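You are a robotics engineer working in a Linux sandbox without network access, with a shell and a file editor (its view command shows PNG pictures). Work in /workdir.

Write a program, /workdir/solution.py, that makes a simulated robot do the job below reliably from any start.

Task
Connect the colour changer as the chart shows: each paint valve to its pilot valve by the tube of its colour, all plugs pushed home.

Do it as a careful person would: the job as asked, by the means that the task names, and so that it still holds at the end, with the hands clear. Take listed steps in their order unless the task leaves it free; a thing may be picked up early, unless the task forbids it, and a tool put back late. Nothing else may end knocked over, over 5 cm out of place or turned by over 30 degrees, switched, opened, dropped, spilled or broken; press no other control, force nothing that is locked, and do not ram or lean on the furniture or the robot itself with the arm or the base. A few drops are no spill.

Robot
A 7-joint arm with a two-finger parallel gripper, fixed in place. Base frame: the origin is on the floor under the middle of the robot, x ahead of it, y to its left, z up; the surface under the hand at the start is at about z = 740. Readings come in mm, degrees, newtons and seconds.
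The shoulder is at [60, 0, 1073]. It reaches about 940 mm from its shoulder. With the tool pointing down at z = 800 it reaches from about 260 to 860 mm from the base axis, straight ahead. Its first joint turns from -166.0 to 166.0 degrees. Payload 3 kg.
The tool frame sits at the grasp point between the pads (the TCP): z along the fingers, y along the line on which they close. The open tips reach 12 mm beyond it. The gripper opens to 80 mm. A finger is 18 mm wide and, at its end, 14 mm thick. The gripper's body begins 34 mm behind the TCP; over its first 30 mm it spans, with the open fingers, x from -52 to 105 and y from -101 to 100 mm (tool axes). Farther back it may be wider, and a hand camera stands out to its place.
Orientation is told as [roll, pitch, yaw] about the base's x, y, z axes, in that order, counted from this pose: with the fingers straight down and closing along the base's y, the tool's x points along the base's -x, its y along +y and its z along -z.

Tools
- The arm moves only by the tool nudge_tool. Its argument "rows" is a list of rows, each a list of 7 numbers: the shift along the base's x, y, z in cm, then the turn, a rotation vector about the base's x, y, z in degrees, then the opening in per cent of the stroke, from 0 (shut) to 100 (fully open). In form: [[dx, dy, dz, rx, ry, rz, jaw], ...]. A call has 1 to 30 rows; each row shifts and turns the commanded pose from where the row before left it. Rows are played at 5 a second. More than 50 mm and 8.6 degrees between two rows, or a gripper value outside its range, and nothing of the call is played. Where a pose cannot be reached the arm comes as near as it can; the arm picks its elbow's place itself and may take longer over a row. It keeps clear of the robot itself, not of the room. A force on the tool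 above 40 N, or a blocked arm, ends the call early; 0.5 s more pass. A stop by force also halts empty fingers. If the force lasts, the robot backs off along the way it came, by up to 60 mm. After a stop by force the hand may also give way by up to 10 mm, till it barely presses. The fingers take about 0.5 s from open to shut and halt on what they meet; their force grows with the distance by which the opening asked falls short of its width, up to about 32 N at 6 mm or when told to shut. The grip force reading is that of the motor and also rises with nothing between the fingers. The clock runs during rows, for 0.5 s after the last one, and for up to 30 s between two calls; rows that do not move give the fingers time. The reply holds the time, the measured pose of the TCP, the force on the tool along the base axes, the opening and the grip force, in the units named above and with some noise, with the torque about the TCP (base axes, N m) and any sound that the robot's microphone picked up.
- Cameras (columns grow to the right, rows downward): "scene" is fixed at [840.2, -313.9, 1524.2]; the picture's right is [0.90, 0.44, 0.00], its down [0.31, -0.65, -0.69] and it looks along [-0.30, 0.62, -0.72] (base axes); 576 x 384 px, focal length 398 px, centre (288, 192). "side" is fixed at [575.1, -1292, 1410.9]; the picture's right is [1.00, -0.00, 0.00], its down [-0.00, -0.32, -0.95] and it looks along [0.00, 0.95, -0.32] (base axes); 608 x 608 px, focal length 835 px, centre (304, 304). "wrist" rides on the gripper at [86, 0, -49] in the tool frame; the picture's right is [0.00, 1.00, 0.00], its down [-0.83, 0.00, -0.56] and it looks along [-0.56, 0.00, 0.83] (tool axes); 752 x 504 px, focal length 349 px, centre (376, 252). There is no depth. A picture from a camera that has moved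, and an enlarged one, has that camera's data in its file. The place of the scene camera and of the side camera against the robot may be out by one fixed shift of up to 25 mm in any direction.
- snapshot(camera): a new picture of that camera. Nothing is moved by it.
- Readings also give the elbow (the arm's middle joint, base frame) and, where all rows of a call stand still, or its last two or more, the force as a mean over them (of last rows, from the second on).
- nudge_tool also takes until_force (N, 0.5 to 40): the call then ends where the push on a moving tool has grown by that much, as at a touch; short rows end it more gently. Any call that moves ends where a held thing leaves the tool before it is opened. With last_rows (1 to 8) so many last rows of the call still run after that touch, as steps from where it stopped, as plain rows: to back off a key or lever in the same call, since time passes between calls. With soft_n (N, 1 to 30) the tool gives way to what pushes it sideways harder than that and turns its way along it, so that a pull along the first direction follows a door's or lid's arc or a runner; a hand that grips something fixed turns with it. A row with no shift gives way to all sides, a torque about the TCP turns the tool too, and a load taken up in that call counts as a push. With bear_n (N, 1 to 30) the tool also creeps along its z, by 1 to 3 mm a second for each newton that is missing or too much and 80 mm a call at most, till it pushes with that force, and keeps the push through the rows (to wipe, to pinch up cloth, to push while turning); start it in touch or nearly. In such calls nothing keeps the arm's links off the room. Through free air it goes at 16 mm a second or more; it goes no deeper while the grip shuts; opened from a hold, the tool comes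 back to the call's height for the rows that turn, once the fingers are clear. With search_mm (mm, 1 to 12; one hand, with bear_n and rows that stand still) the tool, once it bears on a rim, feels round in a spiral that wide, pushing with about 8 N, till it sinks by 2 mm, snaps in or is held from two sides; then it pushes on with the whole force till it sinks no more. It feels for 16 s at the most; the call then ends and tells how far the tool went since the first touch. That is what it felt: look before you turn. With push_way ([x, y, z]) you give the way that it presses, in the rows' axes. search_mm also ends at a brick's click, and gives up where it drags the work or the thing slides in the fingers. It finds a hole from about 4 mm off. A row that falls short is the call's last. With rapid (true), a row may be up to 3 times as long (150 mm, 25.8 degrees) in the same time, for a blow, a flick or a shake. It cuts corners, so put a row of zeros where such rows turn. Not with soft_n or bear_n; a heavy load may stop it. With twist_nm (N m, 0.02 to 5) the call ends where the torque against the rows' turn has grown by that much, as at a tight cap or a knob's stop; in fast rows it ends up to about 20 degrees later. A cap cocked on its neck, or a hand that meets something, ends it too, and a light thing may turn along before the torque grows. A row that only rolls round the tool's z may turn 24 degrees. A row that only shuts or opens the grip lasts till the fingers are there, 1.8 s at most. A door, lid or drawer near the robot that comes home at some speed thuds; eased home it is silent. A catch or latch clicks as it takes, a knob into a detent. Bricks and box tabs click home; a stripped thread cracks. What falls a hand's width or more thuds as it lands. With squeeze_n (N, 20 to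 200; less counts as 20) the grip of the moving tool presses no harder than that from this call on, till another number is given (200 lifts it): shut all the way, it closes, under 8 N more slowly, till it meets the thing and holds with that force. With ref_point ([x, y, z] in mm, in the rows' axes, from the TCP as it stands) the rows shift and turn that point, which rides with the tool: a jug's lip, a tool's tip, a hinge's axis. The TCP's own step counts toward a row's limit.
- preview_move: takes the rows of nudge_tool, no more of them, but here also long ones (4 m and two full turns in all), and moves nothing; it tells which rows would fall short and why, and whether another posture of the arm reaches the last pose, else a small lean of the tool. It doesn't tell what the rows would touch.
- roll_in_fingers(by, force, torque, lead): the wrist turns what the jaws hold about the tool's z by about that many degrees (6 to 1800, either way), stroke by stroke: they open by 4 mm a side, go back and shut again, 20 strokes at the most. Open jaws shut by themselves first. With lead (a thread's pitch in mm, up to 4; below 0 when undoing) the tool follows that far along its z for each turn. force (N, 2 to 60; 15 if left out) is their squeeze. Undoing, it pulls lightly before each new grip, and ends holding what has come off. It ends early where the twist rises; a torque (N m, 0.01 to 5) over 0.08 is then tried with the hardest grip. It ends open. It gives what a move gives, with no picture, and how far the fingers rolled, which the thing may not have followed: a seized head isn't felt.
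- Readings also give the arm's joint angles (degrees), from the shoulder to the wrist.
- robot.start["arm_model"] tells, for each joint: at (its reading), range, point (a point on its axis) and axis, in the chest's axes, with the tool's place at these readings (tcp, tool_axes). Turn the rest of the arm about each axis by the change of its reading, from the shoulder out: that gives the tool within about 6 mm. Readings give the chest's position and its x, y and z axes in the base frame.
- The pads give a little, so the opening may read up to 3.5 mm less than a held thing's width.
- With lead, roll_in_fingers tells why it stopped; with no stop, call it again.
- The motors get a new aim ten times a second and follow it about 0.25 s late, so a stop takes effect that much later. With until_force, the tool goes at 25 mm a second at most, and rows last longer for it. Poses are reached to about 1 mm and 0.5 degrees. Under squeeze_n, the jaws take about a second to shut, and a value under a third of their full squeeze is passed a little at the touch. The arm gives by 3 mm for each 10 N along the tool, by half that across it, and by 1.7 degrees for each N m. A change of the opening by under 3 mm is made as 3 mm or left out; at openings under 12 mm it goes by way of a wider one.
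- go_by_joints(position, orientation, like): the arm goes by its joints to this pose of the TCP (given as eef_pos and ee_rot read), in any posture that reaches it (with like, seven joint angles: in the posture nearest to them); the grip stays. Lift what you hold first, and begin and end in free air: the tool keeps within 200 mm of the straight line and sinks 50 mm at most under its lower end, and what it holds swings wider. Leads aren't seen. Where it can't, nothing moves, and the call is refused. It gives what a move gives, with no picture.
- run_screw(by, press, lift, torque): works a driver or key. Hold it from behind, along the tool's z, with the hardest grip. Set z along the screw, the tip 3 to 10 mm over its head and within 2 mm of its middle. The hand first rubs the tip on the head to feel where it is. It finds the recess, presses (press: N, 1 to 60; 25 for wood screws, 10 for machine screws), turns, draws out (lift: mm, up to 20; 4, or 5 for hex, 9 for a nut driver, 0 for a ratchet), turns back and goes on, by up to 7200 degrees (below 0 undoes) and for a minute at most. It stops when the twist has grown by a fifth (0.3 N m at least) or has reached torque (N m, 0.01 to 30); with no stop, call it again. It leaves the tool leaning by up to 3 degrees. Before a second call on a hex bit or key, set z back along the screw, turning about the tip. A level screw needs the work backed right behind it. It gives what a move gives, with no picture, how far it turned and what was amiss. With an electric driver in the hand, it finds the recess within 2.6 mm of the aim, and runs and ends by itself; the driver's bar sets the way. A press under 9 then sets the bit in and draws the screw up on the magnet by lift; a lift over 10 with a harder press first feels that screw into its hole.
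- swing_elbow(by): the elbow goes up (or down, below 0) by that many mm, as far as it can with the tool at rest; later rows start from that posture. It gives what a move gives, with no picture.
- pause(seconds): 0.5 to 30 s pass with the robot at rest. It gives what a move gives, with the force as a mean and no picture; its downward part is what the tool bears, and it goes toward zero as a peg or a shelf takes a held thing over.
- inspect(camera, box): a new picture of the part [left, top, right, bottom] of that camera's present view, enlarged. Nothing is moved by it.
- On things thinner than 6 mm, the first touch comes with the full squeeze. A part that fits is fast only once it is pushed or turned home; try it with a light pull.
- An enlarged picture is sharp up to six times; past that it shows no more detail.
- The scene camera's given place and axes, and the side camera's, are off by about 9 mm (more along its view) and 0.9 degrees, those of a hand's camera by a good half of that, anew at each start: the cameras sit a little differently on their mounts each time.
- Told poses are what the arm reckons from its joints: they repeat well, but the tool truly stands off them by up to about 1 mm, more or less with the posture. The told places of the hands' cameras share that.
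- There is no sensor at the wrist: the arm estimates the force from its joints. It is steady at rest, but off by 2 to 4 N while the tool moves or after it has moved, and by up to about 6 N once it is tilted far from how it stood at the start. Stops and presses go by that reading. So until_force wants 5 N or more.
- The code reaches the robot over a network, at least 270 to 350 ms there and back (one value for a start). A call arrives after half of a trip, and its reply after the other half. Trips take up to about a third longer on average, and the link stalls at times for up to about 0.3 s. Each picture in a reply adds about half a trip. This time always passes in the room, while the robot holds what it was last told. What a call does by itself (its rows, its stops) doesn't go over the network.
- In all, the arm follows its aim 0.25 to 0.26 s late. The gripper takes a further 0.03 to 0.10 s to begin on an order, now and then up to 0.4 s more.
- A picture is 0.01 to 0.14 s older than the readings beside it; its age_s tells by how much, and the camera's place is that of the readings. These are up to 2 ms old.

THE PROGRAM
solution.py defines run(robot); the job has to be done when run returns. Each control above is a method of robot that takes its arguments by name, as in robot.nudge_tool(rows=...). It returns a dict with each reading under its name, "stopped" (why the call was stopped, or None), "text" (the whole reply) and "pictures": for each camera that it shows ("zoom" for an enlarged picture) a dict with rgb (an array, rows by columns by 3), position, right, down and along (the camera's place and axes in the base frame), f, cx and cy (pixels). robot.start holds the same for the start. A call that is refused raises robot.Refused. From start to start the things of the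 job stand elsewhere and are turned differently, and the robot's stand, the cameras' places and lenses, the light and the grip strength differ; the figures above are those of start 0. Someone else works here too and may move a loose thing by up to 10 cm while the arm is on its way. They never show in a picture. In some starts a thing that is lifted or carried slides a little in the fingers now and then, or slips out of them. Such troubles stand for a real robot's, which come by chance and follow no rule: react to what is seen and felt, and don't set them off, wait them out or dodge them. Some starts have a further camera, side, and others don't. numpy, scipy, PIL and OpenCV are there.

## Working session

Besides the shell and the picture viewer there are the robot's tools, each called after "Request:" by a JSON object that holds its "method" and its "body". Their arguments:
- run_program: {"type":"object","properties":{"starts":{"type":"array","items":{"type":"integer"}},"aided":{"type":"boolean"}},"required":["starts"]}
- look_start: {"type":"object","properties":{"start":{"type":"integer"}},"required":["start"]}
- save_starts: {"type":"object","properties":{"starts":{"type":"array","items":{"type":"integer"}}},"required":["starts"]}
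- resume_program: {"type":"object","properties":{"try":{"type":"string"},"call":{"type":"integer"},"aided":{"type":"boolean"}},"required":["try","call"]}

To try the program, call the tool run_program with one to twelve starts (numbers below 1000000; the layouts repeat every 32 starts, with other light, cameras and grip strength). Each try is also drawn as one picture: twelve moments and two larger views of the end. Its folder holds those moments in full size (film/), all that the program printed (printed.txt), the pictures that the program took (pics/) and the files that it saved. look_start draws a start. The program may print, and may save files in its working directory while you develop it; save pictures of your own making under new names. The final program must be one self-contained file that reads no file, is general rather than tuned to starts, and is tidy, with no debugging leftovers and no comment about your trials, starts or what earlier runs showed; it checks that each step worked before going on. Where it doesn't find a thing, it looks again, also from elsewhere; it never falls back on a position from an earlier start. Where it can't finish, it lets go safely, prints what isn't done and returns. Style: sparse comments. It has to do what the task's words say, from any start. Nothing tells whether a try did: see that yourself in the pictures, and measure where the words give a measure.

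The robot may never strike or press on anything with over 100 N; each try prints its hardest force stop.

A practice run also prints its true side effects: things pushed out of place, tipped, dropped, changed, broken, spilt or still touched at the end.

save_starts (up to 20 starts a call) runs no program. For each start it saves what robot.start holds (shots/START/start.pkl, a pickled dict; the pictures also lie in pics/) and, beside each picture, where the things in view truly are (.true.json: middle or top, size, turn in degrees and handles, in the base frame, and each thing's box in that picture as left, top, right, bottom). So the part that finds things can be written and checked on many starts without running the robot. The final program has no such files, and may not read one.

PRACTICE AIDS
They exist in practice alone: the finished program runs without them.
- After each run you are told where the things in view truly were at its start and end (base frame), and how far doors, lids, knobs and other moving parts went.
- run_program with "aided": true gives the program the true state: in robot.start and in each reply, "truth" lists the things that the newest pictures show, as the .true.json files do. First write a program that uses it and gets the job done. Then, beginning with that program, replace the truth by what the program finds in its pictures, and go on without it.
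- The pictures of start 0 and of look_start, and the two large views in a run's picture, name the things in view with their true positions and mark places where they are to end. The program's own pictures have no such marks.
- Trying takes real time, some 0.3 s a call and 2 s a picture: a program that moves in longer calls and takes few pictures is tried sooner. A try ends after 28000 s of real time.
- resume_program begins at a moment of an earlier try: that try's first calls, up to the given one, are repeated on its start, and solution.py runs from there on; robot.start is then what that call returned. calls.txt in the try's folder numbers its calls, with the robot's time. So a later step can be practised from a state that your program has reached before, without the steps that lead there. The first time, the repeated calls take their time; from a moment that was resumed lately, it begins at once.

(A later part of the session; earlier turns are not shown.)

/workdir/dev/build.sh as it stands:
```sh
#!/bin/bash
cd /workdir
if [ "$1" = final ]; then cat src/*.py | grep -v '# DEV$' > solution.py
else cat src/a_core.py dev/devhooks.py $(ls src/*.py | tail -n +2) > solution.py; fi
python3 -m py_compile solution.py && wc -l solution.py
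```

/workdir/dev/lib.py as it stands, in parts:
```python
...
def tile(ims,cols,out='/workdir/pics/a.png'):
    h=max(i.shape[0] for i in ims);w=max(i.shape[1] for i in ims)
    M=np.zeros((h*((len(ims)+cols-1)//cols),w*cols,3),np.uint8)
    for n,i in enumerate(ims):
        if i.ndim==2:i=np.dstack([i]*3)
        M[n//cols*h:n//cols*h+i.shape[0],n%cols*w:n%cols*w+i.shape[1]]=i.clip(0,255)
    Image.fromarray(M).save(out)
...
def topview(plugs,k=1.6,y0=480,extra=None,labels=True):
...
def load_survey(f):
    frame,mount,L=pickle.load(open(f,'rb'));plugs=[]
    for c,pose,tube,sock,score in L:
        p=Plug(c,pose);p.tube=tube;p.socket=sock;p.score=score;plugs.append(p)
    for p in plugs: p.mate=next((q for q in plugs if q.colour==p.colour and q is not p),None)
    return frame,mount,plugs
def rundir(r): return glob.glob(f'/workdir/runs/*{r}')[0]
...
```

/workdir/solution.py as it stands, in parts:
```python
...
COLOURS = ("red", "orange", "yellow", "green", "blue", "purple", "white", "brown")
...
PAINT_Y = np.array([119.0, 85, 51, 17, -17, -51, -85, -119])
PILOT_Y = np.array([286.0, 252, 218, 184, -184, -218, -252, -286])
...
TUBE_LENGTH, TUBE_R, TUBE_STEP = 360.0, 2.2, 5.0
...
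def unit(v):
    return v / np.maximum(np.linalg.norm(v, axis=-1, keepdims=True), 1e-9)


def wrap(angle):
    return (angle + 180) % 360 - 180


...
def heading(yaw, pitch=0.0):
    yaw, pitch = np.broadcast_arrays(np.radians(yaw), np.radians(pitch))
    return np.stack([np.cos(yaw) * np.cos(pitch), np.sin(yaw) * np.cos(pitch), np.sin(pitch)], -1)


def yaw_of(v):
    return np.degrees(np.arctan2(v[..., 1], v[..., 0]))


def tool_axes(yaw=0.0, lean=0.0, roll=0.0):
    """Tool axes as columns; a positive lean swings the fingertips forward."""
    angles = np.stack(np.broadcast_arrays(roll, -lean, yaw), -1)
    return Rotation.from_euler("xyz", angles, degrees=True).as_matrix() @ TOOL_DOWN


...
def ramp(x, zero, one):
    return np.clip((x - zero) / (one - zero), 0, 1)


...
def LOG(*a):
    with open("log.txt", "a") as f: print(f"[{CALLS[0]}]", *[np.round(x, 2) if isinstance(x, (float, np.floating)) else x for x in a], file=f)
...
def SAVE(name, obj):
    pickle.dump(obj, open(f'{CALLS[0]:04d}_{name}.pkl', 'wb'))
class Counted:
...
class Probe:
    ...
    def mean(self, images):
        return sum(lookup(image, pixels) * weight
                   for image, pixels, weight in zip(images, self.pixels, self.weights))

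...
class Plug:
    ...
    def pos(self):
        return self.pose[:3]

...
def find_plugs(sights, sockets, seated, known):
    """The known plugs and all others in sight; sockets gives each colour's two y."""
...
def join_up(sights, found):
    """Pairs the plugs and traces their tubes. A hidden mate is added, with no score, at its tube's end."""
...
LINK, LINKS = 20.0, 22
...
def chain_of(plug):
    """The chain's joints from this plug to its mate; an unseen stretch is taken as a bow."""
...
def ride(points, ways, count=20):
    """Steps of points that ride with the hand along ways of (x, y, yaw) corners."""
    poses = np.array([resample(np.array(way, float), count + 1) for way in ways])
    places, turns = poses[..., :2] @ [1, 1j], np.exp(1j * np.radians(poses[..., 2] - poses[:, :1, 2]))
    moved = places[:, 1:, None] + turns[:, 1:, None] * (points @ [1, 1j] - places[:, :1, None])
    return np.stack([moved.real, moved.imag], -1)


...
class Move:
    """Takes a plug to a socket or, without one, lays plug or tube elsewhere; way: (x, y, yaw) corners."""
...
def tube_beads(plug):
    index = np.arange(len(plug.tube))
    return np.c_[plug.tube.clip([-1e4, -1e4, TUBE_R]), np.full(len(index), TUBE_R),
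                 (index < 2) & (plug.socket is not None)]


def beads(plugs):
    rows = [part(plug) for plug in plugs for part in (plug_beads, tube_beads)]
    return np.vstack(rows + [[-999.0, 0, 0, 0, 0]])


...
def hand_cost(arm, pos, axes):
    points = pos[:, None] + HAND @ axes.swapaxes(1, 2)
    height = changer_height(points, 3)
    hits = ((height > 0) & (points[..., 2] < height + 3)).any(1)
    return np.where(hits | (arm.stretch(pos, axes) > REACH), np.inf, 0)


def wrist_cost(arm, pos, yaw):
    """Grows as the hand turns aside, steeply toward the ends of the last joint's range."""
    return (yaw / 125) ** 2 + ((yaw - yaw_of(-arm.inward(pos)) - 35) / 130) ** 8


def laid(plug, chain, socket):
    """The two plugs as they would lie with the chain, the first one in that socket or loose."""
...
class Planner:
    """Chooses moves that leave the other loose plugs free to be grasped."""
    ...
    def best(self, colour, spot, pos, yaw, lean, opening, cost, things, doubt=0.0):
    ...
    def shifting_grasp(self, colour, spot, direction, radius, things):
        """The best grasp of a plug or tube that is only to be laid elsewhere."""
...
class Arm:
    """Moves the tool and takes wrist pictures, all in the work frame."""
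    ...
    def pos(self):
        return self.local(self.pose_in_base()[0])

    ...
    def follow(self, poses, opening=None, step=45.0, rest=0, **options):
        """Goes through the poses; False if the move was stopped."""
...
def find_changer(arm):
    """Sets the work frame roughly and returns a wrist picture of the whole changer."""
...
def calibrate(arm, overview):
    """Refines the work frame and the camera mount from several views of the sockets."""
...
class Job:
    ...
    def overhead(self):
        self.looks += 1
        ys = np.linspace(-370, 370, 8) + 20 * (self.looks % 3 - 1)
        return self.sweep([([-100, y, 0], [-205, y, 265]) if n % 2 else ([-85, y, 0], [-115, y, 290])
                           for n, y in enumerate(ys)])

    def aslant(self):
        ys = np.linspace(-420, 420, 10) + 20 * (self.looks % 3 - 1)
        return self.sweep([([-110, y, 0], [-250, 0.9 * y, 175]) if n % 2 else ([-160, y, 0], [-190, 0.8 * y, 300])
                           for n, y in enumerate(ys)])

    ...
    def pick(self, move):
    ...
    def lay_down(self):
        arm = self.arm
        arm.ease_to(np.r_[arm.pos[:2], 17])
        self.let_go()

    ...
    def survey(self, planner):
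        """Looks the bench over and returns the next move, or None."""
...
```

View /workdir/pics/a.png

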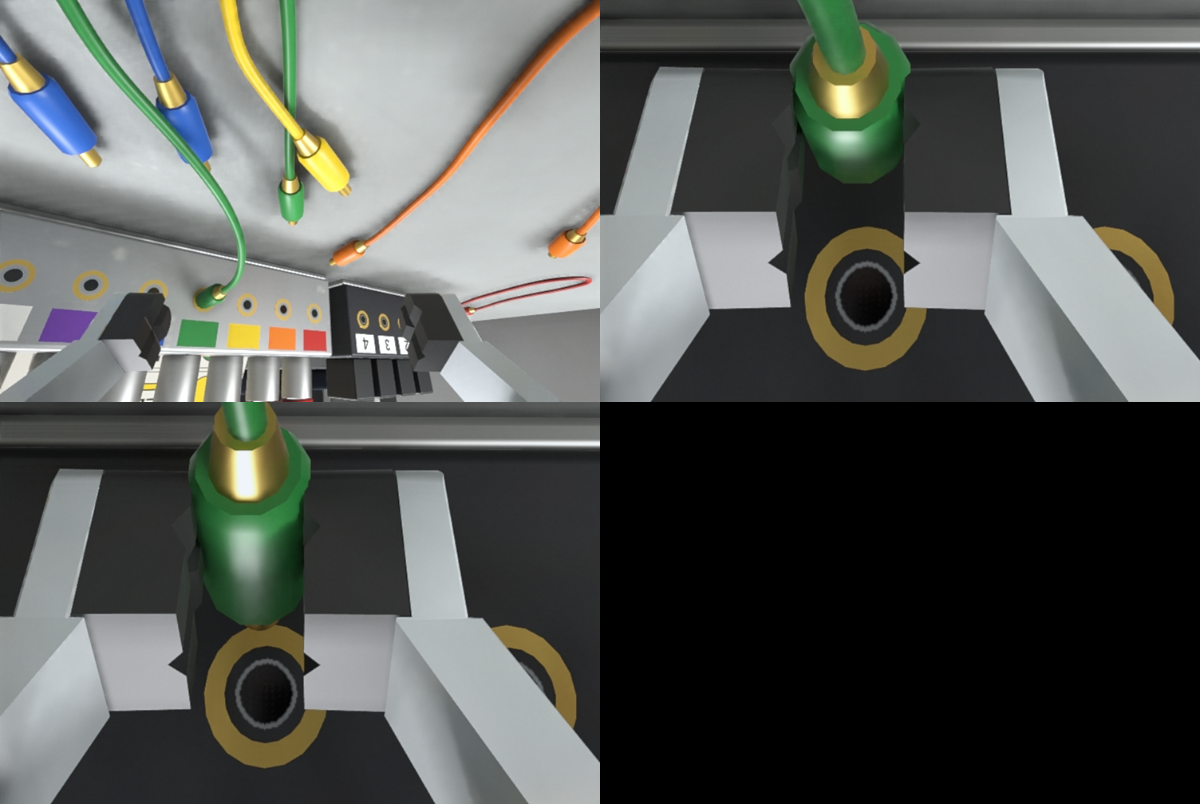

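```bash
cd /workdir && cat src/c_see.py; cat dev/ed.py
```

```text
def colour_planes(rgb, grey):
    """Brightness and the two chroma components, balanced so that `grey` is neutral."""
    r, g, b = np.moveaxis(rgb.astype(np.float32) * np.float32(grey.mean() / grey), -1, 0)
    return (r + g + b) / 3, r - (g + b) / 2, (g - b) * np.float32(0.866)


def neutral_of(rgb):
    pixels = rgb[::4, ::4].reshape(-1, 3).astype(float)
    low, high = pixels.min(1), pixels.max(1)
    pixels = pixels[(low > 50) & (high < 245) & (low > 0.72 * high)]
    return np.median(pixels / pixels.mean(1, keepdims=True), 0) if len(pixels) > 50 else np.ones(3)


class Sight(View):
    """A wrist view with a soft mask (0 to 255) for each tube colour and for brass."""

    BANDS = {"red": (-25, 12), "orange": (12, 38), "brown": (10, 35), "yellow": (42, 75),
             "brass": (33, 68), "green": (90, 175), "blue": (190, 243), "purple": (247, 315)}

    def __init__(self, picture, frame, mount):
        super().__init__(picture, frame, mount)
        self.light, self.a, self.b = colour_planes(self.rgb, neutral_of(self.rgb))
        a, b = blur(self.a, 0.6), blur(self.b, 0.6)
        hue, chroma = np.degrees(np.arctan2(b, a)), np.hypot(a, b)
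        hue -= 9 * blur(ramp(self.rgb[..., 0].astype(np.float32), 246, 254), 0.8)
        small = cv2.medianBlur(self.light[::3, ::3].clip(0, 255).astype(np.uint8), 21)
        ground = np.maximum(cv2.resize(small, hue.shape[::-1]).astype(np.float32), 60)
        tinted = ramp(chroma / (self.light + 40), 0.10, 0.24)
        masks = {name: tinted * ramp(abs(wrap(hue - (lo + hi) / 2)) - (hi - lo) / 2, 2, -2)
                 for name, (lo, hi) in self.BANDS.items()}
        level = (ground + np.percentile(ground, 70)) / 2
        pale = blur(self.light, 0.7)
        vivid = cv2.dilate((1.25 * chroma + 0.4 * pale) * masks["orange"], np.ones((5, 5))) / level
        masks["orange"] *= ramp(vivid, 0.74, 0.86)
        masks["brown"] *= ramp(vivid, 0.92, 0.80)
        masks["white"] = (1 - tinted) * ramp(pale / np.maximum(ground, level).clip(0, 225), 1.02, 1.12)
        self.masks = {name: np.uint8(255 * mask) for name, mask in masks.items()}
        self.ridges = {colour: np.uint8(blur(self.masks[colour], 1.6)) for colour in COLOURS}

    def contrast(self, name, pixels):
        """Values that are higher on the named material than around it."""
        if name == "white":
            return lookup(self.light, pixels)
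        hue = np.radians(np.mean(self.BANDS[name]))
        return lookup(self.a, pixels) * np.cos(hue) + lookup(self.b, pixels) * np.sin(hue)

    def clear(self, pixels):
        """Whether pixels are in the picture and not on the open fingers."""
        u, v = pixels[..., 0], pixels[..., 1]
        side, down = abs(u - self.centre[0]) / self.f, (v - self.centre[1]) / self.f
        hidden = (down > 0.21) & (side > 0.27) & (side < 0.45 + down)
        return (u >= 0) & (v >= 0) & (u <= self.rgb.shape[1] - 1) & (v <= self.rgb.shape[0] - 1) & ~hidden


class Probe:
    """Reads pictures at points in space, as a mean over the sights that show each point."""

    def __init__(self, sights, points):
        self.sights = sights
        self.pixels = [sight.project(points).astype(np.float32) for sight in sights]
        seen = [sight.clear(pixels) for sight, pixels in zip(sights, self.pixels)]
        self.count = sum(seen)
        self.weights = [np.float32(ok / np.maximum(self.count, 1.5) / 255) for ok in seen]

    def mean(self, images):
        return sum(lookup(image, pixels) * weight
                   for image, pixels, weight in zip(images, self.pixels, self.weights))

    def mask(self, name):
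        return self.mean(sight.masks[name] for sight in self.sights)


class Plug:
    """pose: the barrel's middle (x, y, z), then the pin's yaw and pitch."""

    def __init__(self, colour, pose):
        self.colour, self.pose = colour, np.array(pose, float)
        self.score, self.doubt, self.tube = 0.0, 0.0, np.zeros((0, 3))
        self.socket = self.mate = None

    @property
    def pos(self):
        return self.pose[:3]

    @property
    def axis(self):
        return heading(*self.pose[3:])

    def along(self, distances):
        return self.pos + np.multiply.outer(distances, self.axis)


def plug_axes(pose):
    axis, side = heading(*pose[3:]), heading(pose[3] + 90)
    return np.stack([axis, side, heading(pose[3], pose[4] + 90)], 1)


def plug_outline(view, pose, pin=True):
    """Visible outline of each part: plug-frame points, picture normals, part, whether on the barrel."""
    axes = plug_axes(pose)
    eye = (view.pos - pose[:3]) @ axes

    def seen(points):
        return view.project(points @ axes.T + pose[:3])

    def surface(s, radius, angle):
        return np.stack(np.broadcast_arrays(s, radius * np.cos(angle), radius * np.sin(angle)), -1)

    facing, apart = np.arctan2(eye[2], eye[1]), np.hypot(*eye[1:])
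    outlines, hulls = [], []
    for rear, front, r0, r1 in PLUG_PARTS:
        r_at_eye = r0 + (r1 - r0) * (eye[0] - rear) / (front - rear)
        limb = np.arccos(np.clip(r_at_eye / apart, -1, 1))
        angles = np.linspace(-np.pi, np.pi, int(5 * r1), endpoint=False)
        points, beside, rims = [], [], []
        for s, radius, cap_shows in ((rear, r0, eye[0] < rear), (front, r1, eye[0] > front)):
            edge = facing + angles[(abs(angles) < limb) != cap_shows]
            points.append(surface(s, radius, edge))
            beside.append(surface(s, radius, edge + 0.01))
            rims.append(surface(s, radius, angles))
        share = np.arange(1.5, front - rear - 1, 2.5) / (front - rear)
        for side in (-limb, limb) if 0 < limb < np.pi else ():
            for line, t in ((points, share), (beside, share + 0.01)):
                line.append(surface(rear + t * (front - rear), r0 + t * (r1 - r0), facing + side))
        points, rims = np.vstack(points), seen(np.vstack(rims))
        normals = unit(seen(np.vstack(beside)) - seen(points))[:, ::-1] * [1, -1]
        normals *= np.sign(((seen(points) - rims.mean(0)) * normals).sum(1, keepdims=True))
        outlines.append((points, normals))
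        hulls.append(cv2.convexHull(rims.astype(np.float32)))

    nearest = 0 if eye[0] > PLUG_SHOULDER else 2 if eye[0] < -PLUG_SHOULDER else 1
    result = []
    for part, (points, normals) in enumerate(outlines):
        inside = np.array([[cv2.pointPolygonTest(hull, tuple(uv), False) > 0 for hull in hulls]
                           for uv in seen(points) + normals])
        show = ~inside[:, abs(np.arange(3) - nearest) < abs(part - nearest)].any(1)
        show &= (points[:, 0] > PLUG_TAIL + 0.1) & (pin | (points[:, 0] < PLUG_SHOULDER - 3))
        result.append((points[show], normals[show], np.full(show.sum(), part), inside[show].any(1)))
    return [np.concatenate(column) for column in zip(*result)]


def edge_profiles(sight, colour, pose, offsets, pin):
    """How strongly the picture steps down across the plug's outline, at offsets in mm."""
    points, normals, part, inner = plug_outline(sight, pose, pin)
    pixels = sight.project(points @ plug_axes(pose).T + pose[:3])
    scale = sight.f / ((pose[:3] - sight.pos) @ sight.axes[:, 2])
    lines = pixels[:, None] + scale * offsets[:, None] * normals[:, None]
    lines = lines.clip(0, np.array(sight.light.shape[::-1]) - 1)
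    own, brass = sight.contrast(colour, lines), sight.contrast("brass", lines)
    profile = np.where((part == 1)[:, None], own, brass)
    distinct = colour not in ("orange", "yellow", "brown")
    profile[inner] = distinct * (2 * profile - own - brass)[inner]
    spacing = offsets[1] - offsets[0]
    sigma = max(0.8 / scale, 0.12)
    steps = -2.5 * sigma / spacing * ndimage.gaussian_filter1d(profile, sigma / spacing, order=1)
    return points, normals, pixels, scale, steps


def fit_plug(sights, colour, pose, doubt, reaches=(3.0, 2.0, 1.5), pin=True):
    """Pulls the plug's outline onto edges; doubt(pose) gives the residuals of what is expected."""
    support = 0.0
    for reach in reaches:
        offsets = np.linspace(-reach - 1, reach + 1, 61)
        found = []
        for sight in sights:
            points, normals, pixels, scale, steps = edge_profiles(sight, colour, pose, offsets, pin)
            best = (steps * np.exp(-0.3 * (offsets / reach) ** 4)).argmax(1)
            weight = ramp(steps[np.arange(len(best)), best], 4, 20)
            target = pixels + scale * offsets[best, None] * normals
            found.append((sight, points, normals * (weight / scale)[:, None], target, weight))

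        def misfit(x, found=found):
            axes = plug_axes(x)
            errors = [((sight.project(points @ axes.T + x[:3]) - target) * pull).sum(1)
                      for sight, points, pull, target, _ in found]
            return np.concatenate(errors + [doubt(x)])

        fit = least_squares(misfit, pose, loss="cauchy", f_scale=reach / 3, max_nfev=8)
        weights = np.concatenate([item[-1] for item in found])
        pose, support = fit.x, np.mean(weights * (abs(fit.fun[:len(weights)]) < weights * reach / 2))
    return pose, support


def plug_score(sights, colour, poses):
    """How well the masks match plugs at these poses, 1 at best."""
    poses = np.asarray(poses)[..., None, :]
    axis, side = heading(poses[..., 3], poses[..., 4]), heading(poses[..., 3] + 90)

    def share(name, spots):
        s, t = np.array(spots, float).T[:, :, None]
        points = poses[..., :3] + s * axis + t * side
        return Probe(sights, points).mask(name).mean(-1)

    barrel = share(colour, [(s, t) for s in (-9, -3, 3, 9) for t in (-4.5, 0, 4.5)])
    around = share(colour, [(s, t * u) for s, t in ((-19, 8), (-7, 10), (7, 10), (20, 7)) for u in (-1, 1)])
    pin, ferrule = share("brass", [(19, 0), (23, 0)]), share("brass", [(-16, 0), (-19, 0)])
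    tube = share(colour, [(-27, 0), (-31, 0), (-35, 0)]) - share(colour, [(30, 0), (34, 0)])
    return 0.45 * (barrel - around) + 0.2 * (pin + ferrule) + 0.15 * tube


def lying(pose):
    return [0.03 * (pose[2] - PLUG_R), 0.03 * pose[4], min(pose[2] - PLUG_R + 2, 0)]


def overlap(one, other):
    a, b = (plug.along(np.arange(-12, 13, 3.0)) * [1, 1, 0.5] for plug in (one, other))
    return np.linalg.norm(a[:, None] - b, axis=-1).min() < 6


def trace_tube(sights, plug, length, goal=None):
    """Follows a tube from its plug by a beam search for a smooth line that all sights agree on."""
    images = [sight.ridges[plug.colour] for sight in sights]
    bends = np.array([(yaw, pitch) for yaw in (-24, -14, -7, -2, 2, 7, 14, 24) for pitch in (-9, -3, 0, 3, 9)])
    effort = (bends[:, 0] / 40) ** 2 + (bends[:, 1] / 30) ** 2
    paths = plug.along(np.array([[PLUG_TAIL]]))
    angles, costs = np.array([[plug.pose[3] + 180, -plug.pose[4]]]), np.zeros(1)
    for left in np.arange(length - TUBE_STEP, -1, -TUBE_STEP):
        turned = angles[:, None] + bends
        tips = paths[:, -1:] + TUBE_STEP * heading(turned[..., 0], turned[..., 1])
        cost = costs[:, None] + effort + 1 - Probe(sights, tips).mean(images)
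        cost += 0.3 * np.maximum(1 - tips[..., 2], 0) + 0.001 * tips[..., 2] + 2 * (changer_height(tips) > 0)
        rank = cost if goal is None else cost + 0.2 * np.maximum(
            np.linalg.norm(tips - goal, axis=-1) - left - 12, 0)
        order = rank.ravel().argsort()[:1000]
        tips, turned = tips.reshape(-1, 3)[order], turned.reshape(-1, 2)[order]
        cells = np.rint(np.c_[tips / [1.5, 1.5, 2], turned / 10]) @ 1000.0 ** np.arange(5)
        keep = np.sort(np.unique(cells, return_index=True)[1])[:90]
        paths = np.concatenate([paths[order[keep] // len(bends)], tips[keep, None]], 1)
        angles, costs = turned[keep], cost.ravel()[order[keep]]
    return paths[0], Probe(sights, paths[0]).mean(images)


def judged_plug(sights, colour, pose):
    """A loose plug fitted from a rough pose, scored by masks, edges and the tube behind it."""
    pose, support = fit_plug(sights, colour, pose, lying)
    plug = Plug(colour, pose)
    backing = trace_tube(sights, plug, 45)[1][2:].mean()
    plug.score = 0.4 * plug_score(sights, colour, pose) + 0.35 * support + 0.25 * backing
    plug.info = (plug_score(sights, colour, pose), support, backing)  # DEV
    return plug


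def find_loose(sights, levels, colour, known):
    """The plugs of a colour that are not among the known ones."""
    wanted = 2 - sum(plug.colour == colour for plug in known)
    spots = []
    for points, probe, by_brass in levels if wanted else ():
        thick = blur(probe.mask(colour) ** 2, 2) * by_brass
        for i, j in np.argwhere((thick > 0.2) & (thick == cv2.dilate(thick, np.ones((9, 9))))):
            spots.append((thick[i, j], *points[i, j]))
    tries = np.array([[x, y, 0, yaw, 0] for x in range(-6, 7, 2) for y in range(-6, 7, 2)
                      for yaw in range(-180, 180, 12)])
    rough = []
    for _, *place in sorted(spots, reverse=True)[:14]:
        near = [sight for sight in sights if sight.clear(sight.project(np.array(place)))]
        if len(near) > 1:
            poses = tries + np.r_[place, 0, 0]
            scores = plug_score(near, colour, poses)
            rough.append((scores.max(), poses[scores.argmax()], near))
    plugs = []
    for score, pose, near in sorted(rough, key=lambda item: -item[0])[:8]:
        sure = [plug for plug in plugs if plug.score > 0.72]
        if score < 0.35 or len(sure) >= wanted:
            break
        if any(overlap(Plug(colour, pose), other) for other in known + sure):
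            continue
        plug = judged_plug(near, colour, pose)
        if plug.score < 0.78:
            plug = max(plug, judged_plug(near, colour, pose + [0, 0, 0, 180, 0]), key=lambda p: p.score)
        plug.pose[3] = wrap(plug.pose[3])
        if plug.score > 0.5 and not any(overlap(plug, other) and other.score >= plug.score
                                        for other in known + plugs):
            plugs = [other for other in plugs if not overlap(plug, other)] + [plug]
    return sorted(plugs, key=lambda plug: -plug.score)[:wanted]


def seat(y):
    return np.array([-PLUG_SHOULDER, y, SOCKET_Z, 0, 0])


def find_seated(sights, colour, y, expected):
    """The plug of that colour in the socket at y, if there is one."""
    plug = Plug(colour, seat(y))
    plug.score, plug.socket = 1.0, y
    near = [sight for sight in sights if sight.clear(sight.project(plug.pos))]
    share = Probe(near, grid([-20, -15, -10], [y - 3, y + 3], SOCKET_Z)).mask(colour).mean() if near else 0
    if expected and share < 0.5: LOG("weak seated", colour, y, share)  # DEV
    if expected or share < 0.3:
        return plug if expected and share > 0.15 else None
    plug.pose, support = fit_plug(near, colour, seat(y), lambda pose: (pose - seat(y)) * [0.02, 0.3, 0.5, 0.1, 0.2],
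                                  pin=False)
    ferrule = Probe(near, plug.along(np.array([-16.0, -19]))).mask("brass").mean()
    return plug if support > 0.35 and ferrule > 0.3 and (abs(plug.pose - seat(y)) < IN_SOCKET).all() else None


def find_plugs(sights, sockets, seated, known):
    """The known plugs and all others in sight; sockets gives each colour's two y."""
    known = list(known)
    for colour, ys in sockets.items():
        for y in ys:
            if all(plug.socket != y for plug in known) and sum(plug.colour == colour for plug in known) < 2:
                known += filter(None, [find_seated(sights, colour, y, y in seated)])
    levels = []
    for z in (PLUG_R, 17, 28, SOCKET_Z) if len(known) < len(SOCKET_Y) else ():
        points = grid(np.arange(-340, 120, 2.0), np.arange(-600, 600, 2.0), z)
        probe = Probe(sights, points)
        by_brass = ramp(cv2.dilate(probe.mask("brass"), np.ones((21, 21))), 0.2, 0.6)
        levels.append((points, probe, by_brass * (changer_height(points) == 0)))
    loose = [plug for colour in COLOURS for plug in find_loose(sights, levels, colour, known)]
    for plug in sorted(loose, key=lambda plug: -plug.score):
        if not any(overlap(plug, other) for other in known):
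            plug.socket = next((y for y in sockets[plug.colour]
                                if (abs(plug.pose - seat(y)) < IN_SOCKET).all()), None)
            known.append(plug)
    return known


def join_up(sights, found):
    """Pairs the plugs and traces their tubes. A hidden mate is added, with no score, at its tube's end."""
    plugs, full = list(found), int(TUBE_LENGTH / TUBE_STEP) + 1
    for plug in found:
        plug.mate = next((p for p in found if p.colour == plug.colour and p is not plug), None)
        plug.tube = None
    for plug in found:
        if plug.tube is not None:
            continue
        goal = plug.mate and plug.mate.along(PLUG_TAIL)
        line, backing = trace_tube(sights, plug, TUBE_LENGTH, goal)
        seen = ndimage.uniform_filter1d(backing, 7) > 0.25
        seen[:4] = True
        plug.tube = line[np.logical_and.accumulate(seen)]
        if plug.mate is None:
            yaw = yaw_of(plug.tube[-1] - plug.tube[-4])
            end = plug.tube[-1] + (TUBE_STEP * (full - len(plug.tube)) - PLUG_TAIL) * heading(yaw)
            plug.mate = Plug(plug.colour, [*end[:2], PLUG_R, yaw, 0])
            plug.mate.mate, plug.mate.tube = plug, plug.mate.along(np.array([PLUG_TAIL]))
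            plugs.append(plug.mate)
        elif seen.all() and np.linalg.norm(line[-1] - goal) < 12:
            plug.mate.tube = np.vstack([goal, line[-2::-1]])
    return plugs


def sub(p,*pairs):
    p='/workdir/src/'+p;s=open(p).read()
    for a,b in pairs:
        assert s.count(a)==1,(p,a,s.count(a))
        s=s.replace(a,b)
    open(p,'w').write(s)
def between(p,a,b,new):
    p='/workdir/src/'+p;s=open(p).read();i=s.index(a);j=s.index(b,i) if b else len(s)
    open(p,'w').write(s[:i]+new+s[j:])
```

```bash
cd /workdir && cat > dev/exp1.py <<'EOF'

def at_rest(chain, joint):
    bends = np.radians(wrap(np.diff(yaw_of(np.diff(chain, axis=0)))))
    middle = np.exp(-0.5 * ((np.arange(1, LINKS) - LINKS / 2) / 1.3) ** 2)
    rest = 0.98 * np.pi * np.sign(bends @ middle ** 0.3) * middle / middle.sum()
    links = np.exp(1j * np.r_[0, rest.cumsum()])
    joints = np.r_[0, links.cumsum()] * LINK * (unit(chain[joint + 1] - chain[joint]) @ [1, 1j]) / links[joint]
    joints += chain[joint] @ [1, 1j] - joints[joint]
    return np.c_[joints.real, joints.imag]

def look(job):
    sights = job.overhead() + job.aslant()
    plugs = join_up(sights, find_plugs(sights, job.sockets, job.seated, []))
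    SAVE("survey", (job.arm.frame, job.arm.mount, [(p.colour, p.pose, p.tube, p.socket, p.score) for p in plugs]))
    return plugs

def run(robot):
    robot = Counted(robot)
    arm = Arm(robot); job = Job(arm)
    calibrate(arm, find_changer(arm))
    job.sockets = {c: (PAINT_Y[i], PILOT_Y[n - 1]) for i, (c, n) in enumerate(zip(COLOURS, (2, 4, 1, 3, 7, 5, 8, 6)))}
    P = Planner(arm, job.sockets); done = []
    for n in range(4):
        plugs = look(job)
        if done: LOG("result", [p.pose for p in plugs if p.colour == done[-1]])
        if n == 3: break
        def crowd(p): return (cdist(p.tube[:, :2], beads([q for q in plugs if q.colour != p.colour])[:, :2]).min(1) < 8).sum()
        for plug in sorted([p for p in plugs if p.colour not in done and len(p.tube) > 34], key=lambda p: -crowd(p)):
            others = beads([q for q in plugs if q.colour != plug.colour]); own = tube_beads(plug); chain = chain_of(plug); best = []
            for i in range(26, min(len(own) - 3, 47), 2):
                things = np.vstack([others, own[:i - 7], own[i + 8:]])
                g = P.shifting_grasp(plug.colour, own[i, :3], yaw_of(own[i - 1] - own[i + 1]), TUBE_R, things)
                j = 2 + int(TUBE_STEP * i / LINK); U = at_rest(chain, j); facing = yaw_of(U[0] + U[-1] - 2 * U[LINKS // 2])
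                c0 = g.cost + abs(i - 36) / 8
                if c0 > 4: continue
                for yaw in (-40, 0, 40):
                    for y in range(-360, 361, 30):
                        start = np.r_[g.pos[:2], g.yaw]; end = np.array([-255, y, g.yaw + wrap(yaw - facing)])
                        res = ride(U, [[start, end]], 1)[0, 0]
                        d = cdist(res, others[:, :2]).min(1)
                        c = c0 + 3 * ramp(d[[0, 1, -2, -1]].min(), 50, 10) + ramp(d, 20, 5).mean() * 3 + wrist_cost(arm, np.r_[end[:2], 0], end[2]) + abs(res[:, 1]).max() / 600
                        c += hand_cost(arm, np.array([[end[0] + 150, end[1], 300.]]), tool_axes(end[2:], g.lean))[0]
                        best.append((c, i, g, end, res, yaw))
            if best: break
        c, i, g, end, res, yaw = min(best, key=lambda b: b[0]); done.append(plug.colour)
        move = Move(plug, g, [np.r_[g.pos[:2], g.yaw], end], c, None, True)
        LOG("DRAG", plug.colour, plug.pose, "to", end, g.pos, g.yaw, g.lean, "i", i, "cost", c)
        LOG("predict", [p.pose for p in laid(plug, res, None)])
        if not job.pick(move): LOG("PICK FAILED"); continue
        mid = chain.mean(0)
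        for k in (0.25, 0.5, 0.75, 1):
            ok = arm.move(np.r_[g.pos[:2] + min(1, 1.6 * k) * (mid - g.pos[:2]), 340 * k], until_force=10)
            LOG("lift", arm.pos, arm.force, arm.width, ok)
            if k in (0.5, 1): robot.snapshot(camera="scene")
            if not ok: break
        axes, fwd = tool_axes(end[2], g.lean), heading(yaw)[:2]
        arm.move(np.r_[end[:2] + 150 * fwd, max(arm.pos[2], 300)], axes, step=20, rest=4)
        robot.snapshot(camera="scene")
        arm.follow([(np.r_[end[:2] + a * fwd, z], axes) for a, z in ((150, 215), (95, 150))], step=12)
        robot.snapshot(camera="scene")
        arm.follow([(np.r_[end[:2] + a * fwd, z], axes) for a, z in ((35, 70), (0, 35))], step=12)
        job.lay_down()
        LOG("heard", arm.heard)
EOF
dev/build.sh && cp solution.py dev/solution_013.py && cat dev/exp1.py >> solution.py && python3 -m py_compile solution.py
```

```text
1572 solution.py
```

Request:
{"method": "run_program", "body": {"starts": [23127,24312,4107,11284]}}

```text
start 23127: the program ran to its end; ended at 398 s after 232 calls; force stops 0; side effects: none; picture: runs/014_start23127/film.png
truly, at the start (base frame, mm): red tube middle [298.0, 703.0, 743.0]; red plug middle [324.0, 813.0, 746.0], turned -26.0 degrees; red plug middle [368.0, 792.0, 746.0], turned -26.0 degrees; orange tube middle [289.0, 483.0, 743.0]; orange plug middle [338.0, 586.0, 746.0], turned -38.0 degrees; orange plug middle [376.0, 556.0, 746.0], turned -38.0 degrees; yellow tube middle [382.0, 445.0, 744.0]; yellow plug middle [451.0, 544.0, 746.0], turned -44.0 degrees; yellow plug middle [469.0, 501.0, 746.0], turned -40.0 degrees; green tube middle [418.0, 393.0, 744.0]; green plug middle [493.0, 464.0, 746.0],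 turned -63.0 degrees; green plug middle [530.0, 438.0, 746.0], turned -59.0 degrees; blue tube middle [565.0, 261.0, 743.0]; blue plug middle [569.0, 375.0, 746.0], turned -14.0 degrees; blue plug middle [615.0, 363.0, 746.0], turned -14.0 degrees; purple tube middle [665.0, 233.0, 744.0]
truly, at the end (base frame, mm): red tube middle [724.0, 121.0, 744.0]; red plug middle [801.0, 187.0, 747.0], turned -69.0 degrees; red plug middle [840.0, 161.0, 747.0], turned -63.0 degrees; orange tube middle [289.0, 483.0, 743.0]; orange plug middle [338.0, 586.0, 746.0], turned -38.0 degrees; orange plug middle [376.0, 556.0, 746.0], turned -38.0 degrees; yellow tube middle [388.0, 439.0, 743.0]; yellow plug middle [450.0, 544.0, 747.0], turned -40.0 degrees; yellow plug middle [492.0, 479.0, 747.0], turned -52.0 degrees; green tube middle [471.0, 381.0, 743.0]; green plug middle [524.0, 474.0, 747.0], turned -51.0 degrees; green plug middle [588.0, 427.0, 747.0], turned -56.0 degrees; blue tube middle [565.0, 261.0, 743.0]; blue plug middle [569.0, 375.0, 746.0], turned -14.0 degrees; blue plug middle [615.0, 363.0, 746.0], turned -14.0 degrees; purple tube middle [664.0, 232.0, 743.0]

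start 24312: the program ran to its end; ended at 369 s after 221 calls; force stops 0; side effects: none; picture: runs/014_start24312/film.png
truly, at the start (base frame, mm): red tube middle [269.0, 490.0, 743.0]; red plug middle [296.0, 600.0, 746.0], turned -26.0 degrees; red plug middle [339.0, 579.0, 746.0], turned -26.0 degrees; orange tube middle [288.0, 302.0, 742.0]; orange plug middle [372.0, 377.0, 746.0], turned -60.0 degrees; orange plug middle [396.0, 336.0, 746.0], turned -60.0 degrees; yellow tube middle [445.0, 329.0, 744.0]; yellow plug middle [489.0, 428.0, 746.0], turned -37.0 degrees; yellow plug middle [512.0, 421.0, 747.0], turned -25.0 degrees; green tube middle [484.0, 308.0, 744.0]; green plug middle [585.0, 375.0, 746.0], turned -63.0 degrees; green plug middle [587.0, 328.0, 746.0], turned -64.0 degrees; blue tube middle [568.0, 190.0, 743.0]; blue plug middle [624.0, 289.0, 746.0], turned -42.0 degrees; blue plug middle [660.0, 257.0, 746.0], turned -42.0 degrees; purple tube middle [567.0, 91.0, 744.0]
truly, at the end (base frame, mm): red tube middle [269.0, 490.0, 743.0]; red plug middle [296.0, 600.0, 746.0], turned -26.0 degrees; red plug middle [339.0, 579.0, 746.0], turned -26.0 degrees; orange tube middle [288.0, 300.0, 742.0]; orange plug middle [372.0, 376.0, 746.0], turned -56.0 degrees; orange plug middle [396.0, 336.0, 747.0], turned -61.0 degrees; yellow tube middle [507.0, 316.0, 743.0]; yellow plug middle [482.0, 428.0, 747.0], turned 3.0 degrees; yellow plug middle [514.0, 423.0, 747.0], turned 8.0 degrees; green tube middle [341.0, 414.0, 743.0]; green plug middle [434.0, 485.0, 747.0], turned -60.0 degrees; green plug middle [441.0, 448.0, 747.0], turned -62.0 degrees; blue tube middle [568.0, 190.0, 743.0]; blue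 plug middle [624.0, 289.0, 746.0], turned -42.0 degrees; blue plug middle [660.0, 257.0, 746.0], turned -42.0 degrees; purple tube middle [760.0, -12.0, 743.0]

start 4107: the program ran to its end; ended at 397 s after 233 calls; force stops 0; side effects: none; picture: runs/014_start4107/film.png
truly, at the start (base frame, mm): red tube middle [299.0, 518.0, 744.0]; red plug middle [316.0, 636.0, 746.0], turned -19.0 degrees; red plug middle [357.0, 608.0, 746.0], turned -17.0 degrees; orange tube middle [342.0, 468.0, 744.0]; orange plug middle [381.0, 571.0, 746.0], turned -34.0 degrees; orange plug middle [422.0, 551.0, 746.0], turned -34.0 degrees; yellow tube middle [408.0, 437.0, 744.0]; yellow plug middle [472.0, 532.0, 746.0], turned -46.0 degrees; yellow plug middle [503.0, 494.0, 747.0], turned -48.0 degrees; green tube middle [438.0, 415.0, 743.0]; green plug middle [546.0, 457.0, 746.0], turned -82.0 degrees; green plug middle [548.0, 409.0, 746.0], turned -75.0 degrees; blue tube middle [579.0, 280.0, 746.0]; blue plug middle [630.0, 382.0, 746.0], turned -35.0 degrees; blue plug middle [663.0, 352.0, 746.0], turned -41.0 degrees; purple tube middle [605.0, 210.0, 744.0]
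truly, at the end (base frame, mm): red tube middle [312.0, 517.0, 743.0]; red plug middle [314.0, 636.0, 747.0], turned -11.0 degrees; red plug middle [366.0, 611.0, 747.0], turned -14.0 degrees; orange tube middle [236.0, 596.0, 743.0]; orange plug middle [193.0, 711.0, 747.0], turned 11.0 degrees; orange plug middle [258.0, 700.0, 747.0], turned 7.0 degrees; yellow tube middle [389.0, 458.0, 744.0]; yellow plug middle [439.0, 548.0, 747.0], turned -50.0 degrees; yellow plug middle [502.0, 514.0, 747.0], turned -58.0 degrees; green tube middle [439.0, 416.0, 743.0]; green plug middle [546.0, 457.0, 746.0], turned -82.0 degrees; green plug middle [550.0, 409.0, 747.0], turned -77.0 degrees; blue tube middle [488.0, 343.0, 743.0]; blue plug middle [594.0, 408.0, 747.0], turned -71.0 degrees; blue plug middle [595.0, 338.0, 747.0], turned -73.0 degrees; purple tube middle [593.0, 241.0, 743.0]

start 11284: the program ran to its end; ended at 397 s after 233 calls; force stops 0; side effects: none; picture: runs/014_start11284/film.png
truly, at the start (base frame, mm): red tube middle [262.0, 554.0, 743.0]; red plug middle [338.0, 637.0, 746.0], turned -55.0 degrees; red plug middle [366.0, 598.0, 746.0], turned -55.0 degrees; orange tube middle [330.0, 288.0, 743.0]; orange plug middle [392.0, 382.0, 746.0], turned -45.0 degrees; orange plug middle [417.0, 358.0, 746.0], turned -40.0 degrees; yellow tube middle [384.0, 445.0, 743.0]; yellow plug middle [426.0, 551.0, 746.0], turned -34.0 degrees; yellow plug middle [466.0, 524.0, 746.0], turned -34.0 degrees; green tube middle [419.0, 286.0, 743.0]; green plug middle [493.0, 372.0, 746.0], turned -57.0 degrees; green plug middle [522.0, 334.0, 746.0], turned -52.0 degrees; blue tube middle [498.0, 217.0, 743.0]; blue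 plug middle [567.0, 307.0, 746.0], turned -50.0 degrees; blue plug middle [598.0, 270.0, 746.0], turned -50.0 degrees; purple tube middle [545.0, 132.0, 743.0]
truly, at the end (base frame, mm): red tube middle [262.0, 554.0, 743.0]; red plug middle [338.0, 637.0, 746.0], turned -55.0 degrees; red plug middle [366.0, 598.0, 746.0], turned -55.0 degrees; orange tube middle [330.0, 289.0, 743.0]; orange plug middle [392.0, 382.0, 746.0], turned -45.0 degrees; orange plug middle [417.0, 358.0, 746.0], turned -40.0 degrees; yellow tube middle [384.0, 445.0, 743.0]; yellow plug middle [426.0, 551.0, 746.0], turned -34.0 degrees; yellow plug middle [466.0, 524.0, 746.0], turned -34.0 degrees; green tube middle [465.0, 308.0, 743.0]; green plug middle [530.0, 388.0, 747.0], turned -59.0 degrees; green plug middle [581.0, 353.0, 747.0], turned -61.0 degrees; blue tube middle [498.0, 217.0, 743.0]; blue plug middle [567.0, 307.0, 746.0], turned -50.0 degrees; blue plug middle [598.0, 270.0, 746.0], turned -50.0 degrees; purple tube middle [752.0, 8.0, 743.0]
```

```bash
cd /workdir && cp dev/solution_013.py solution.py; for s in 23127 24312 4107 11284; do grep -E "DRAG|predict|result|FAILED|False|heard \{" runs/014_start$s/log.txt | sed -E 's/ +/ /g; s/array//g' | cut -c1-140; done; cd dev; python3 - <<'EOF'
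from lib import *
ims=[]
for s in (23127,24312,4107,11284):
    for f in sorted(glob.glob(rundir(f'014_start{s}')+'/*survey.pkl')):
        im=topview(load_survey(f)[2],.42,labels=False);im[-1]=0;im[:,-1]=0;ims.append(im)
tile(ims,4)
ims=[]
for s in (23127,4107):
    for f in sorted(glob.glob(rundir(f'014_start{s}')+'/pics/*scene.png'))[1:9]: ims.append(np.array(Image.open(f).convert('RGB'))[:330,90:480])
tile(ims,4,'/workdir/pics/b.png')
EOF
```

```text
[53] DRAG green [-107.7 35.8 6.2 -13.6 0.1] to [-255. 30. -62.3] [-288.7 81.4 13. ] -69.06 0.0 i 34 cost 0.98
[53] predict [([-68.8, 7.9, 6.5, -1.8, 0. ]), ([-68.8, 72.5, 6.5, 1.8, 0. ])]
[112] result [([-86.3, 65. , 6.4, -5.6, 0.2]), ([-74.3, -12.9, 6.4, -10.8, -0. ])]
[112] DRAG white [-130.3 -278.8 6.6 -15.3 0.7] to [-255. 360. -21.6] [-301.3 -214.3 13. ] -90.78 0.0 i 34 cost 1.5
[112] predict [([-98.5, 462.9, 6.5, 38.2, 0. ]), ([-140. , 512.4, 6.5, 41.8, 0. ])]
[172] result [([-114.4, 436.3, 6.4, 124.9, 0.6]), ([-76.8, 337.5, 9.8, 167.1, -11. ])]
[172] DRAG red [ 28.7 399.3 5.9 19. -0.6] to [-255. -330. -39.7] [-141.2 346.3 13. ] -32.04 0.0 i 32 cost 1.49
[172] predict [([ -75.4, -343.8, 6.5, -1.8, 0. ]), ([ -75.4, -279.2, 6.5, 1.8, 0. ])]
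[232] result [([ -92.6, -332.9, 6.2, -24.3, -0.4]), ([ -84. , -379.1, 6.1, -18. , -0.5])]
[53] DRAG yellow [-93.5 156.9 6.8 7.6 -0.2] to [-255. 300. 64.9] [-266.2 106.4 15.7] 135.08 25.0 i 34 cost 3.65
[53] predict [([-99.5, 195.7, 6.5, -38.2, 0. ]), ([-141. , 146.3, 6.5, -41.8, 0. ])]
[64] PICK FAILED
[100] result [([-72.8, 142.5, 6.6, 10.9, -0.5]), ([-104.4, 156.2, 6.6, 3.7, -0.1])]
[100] DRAG green [-94.7 17.4 6.2 -18.2 0.9] to [-255. 240. -26.9] [-235.9 66.5 15.7] -56.23 25.0 i 26 cost 2.85
[100] predict [([-105.3, 235.9, 6.5, -1.8, 0. ]), ([-105.3, 300.4, 6.5, 1.8, 0. ])]
[162] result [([-113.6, 206.2, 6.5, -17.4, 0.7]), ([-91.9, 236.8, 6.6, -15.4, 0.5])]
[162] DRAG purple [-164.1 -126.9 6.4 -7.7 0.9] to [-255. -300. 4.3] [-341. -109.5 13. ] 44.35 0.0 i 32 cost 1.4
[162] predict [([-108.2, -404.9, 6.5, -38.2, 0. ]), ([-149.7, -454.4, 6.5, -41.8, 0. ])]
[221] result [([-136.6, -414.8, 5.7, -24.5, 1.2]), ([ -92.5, -374.9, 6.1, -21.3, 0.5])]
[53] DRAG orange [-118.8 284.1 6.1 10.7 0.1] to [-255. 360. 100.5] [-292.1 230. 13. ] 83.19 0.0 i 34 cost 2.07
[53] predict [([-126.8, 496.5, 6.5, 41.8, 0. ]), ([-85.3, 447.1, 6.5, 38.2, 0. ])]
[112] result [([-152. , 514.7, 7. , 56.6, -2.8]), ([-114. , 460.9, 6.7, 52.6, -2.7])]
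[112] DRAG blue [-76.5 -26. 5.8 10.2 0.8] to [-255. 90. 23.] [-257.5 -62.9 19.3] 72.21 0.0 i 34 cost 0.6
[112] predict [([-97.9, -12.7, 6.5, -38.2, 0. ]), ([-139.4, -62.1, 6.5, -41.8, 0. ])]
[171] result [([-132. , -30.4, 5.6, -27.6, 0.7]), ([-83.5, 20.2, 5.9, -26. , 0.7])]
[171] DRAG yellow [-86.1 144.2 6. -3.9 -1.3] to [-255. 180. -20.4] [-266. 160.9 15.7] -34.36 25.0 i 34 cost 4.42
[171] predict [([-71. , 158.5, 6.5, -1.8, 0. ]), ([-71. , 223.1, 6.5, 1.8, 0. ])]
[233] result [([-73.7, 159. , 6. , -13.3, 0.2]), ([-94.6, 227.5, 6.1, -5.5, 0.3])]
[56] DRAG green [-136.6 17.3 6.2 -7.4 0.6] to [-255. 30. -42.1] [-311.9 45.6 13. ] -61.36 0.0 i 32 cost 0.9
[56] predict [([-75.3, 16.1, 6.5, -1.8, 0. ]), ([-75.3, 80.6, 6.5, 1.8, 0. ])]
[115] result [([-92.7, 49.8, 6.1, -13.4, 0.2]), ([-81.4, -10.8, 6. , -15.4, 0.4])]
[115] DRAG white [ -56.4 -200.2 6.3 -6.6 -0.4] to [-255. -240. -62.] [-221.3 -239.1 13. ] -79.57 0.0 i 34 cost 1.3
[115] predict [([ -68.9, -261.2, 6.5, -1.8, 0. ]), ([ -68.9, -196.6, 6.5, 1.8, 0. ])]
[174] result [([ -84.5, -271.5, 6.6, -35.6, 0. ]), ([-101.3, -164.2, 6.4, -27.6, 0.2])]
[174] DRAG purple [-150. -137.4 6.4 -9.9 0.9] to [-255. -330. 21.2] [-332.5 -120.5 13. ] 58.07 0.0 i 34 cost 1.21
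[174] predict [([ -98.7, -432.6, 6.5, -38.2, 0. ]), ([-140.2, -482.1, 6.5, -41.8, 0. ])]
[233] result [([-138. , -460.3, 6. , -32.5, 0.4]), ([ -84.1, -406.9, 6.6, -25.7, 0.1])]
```

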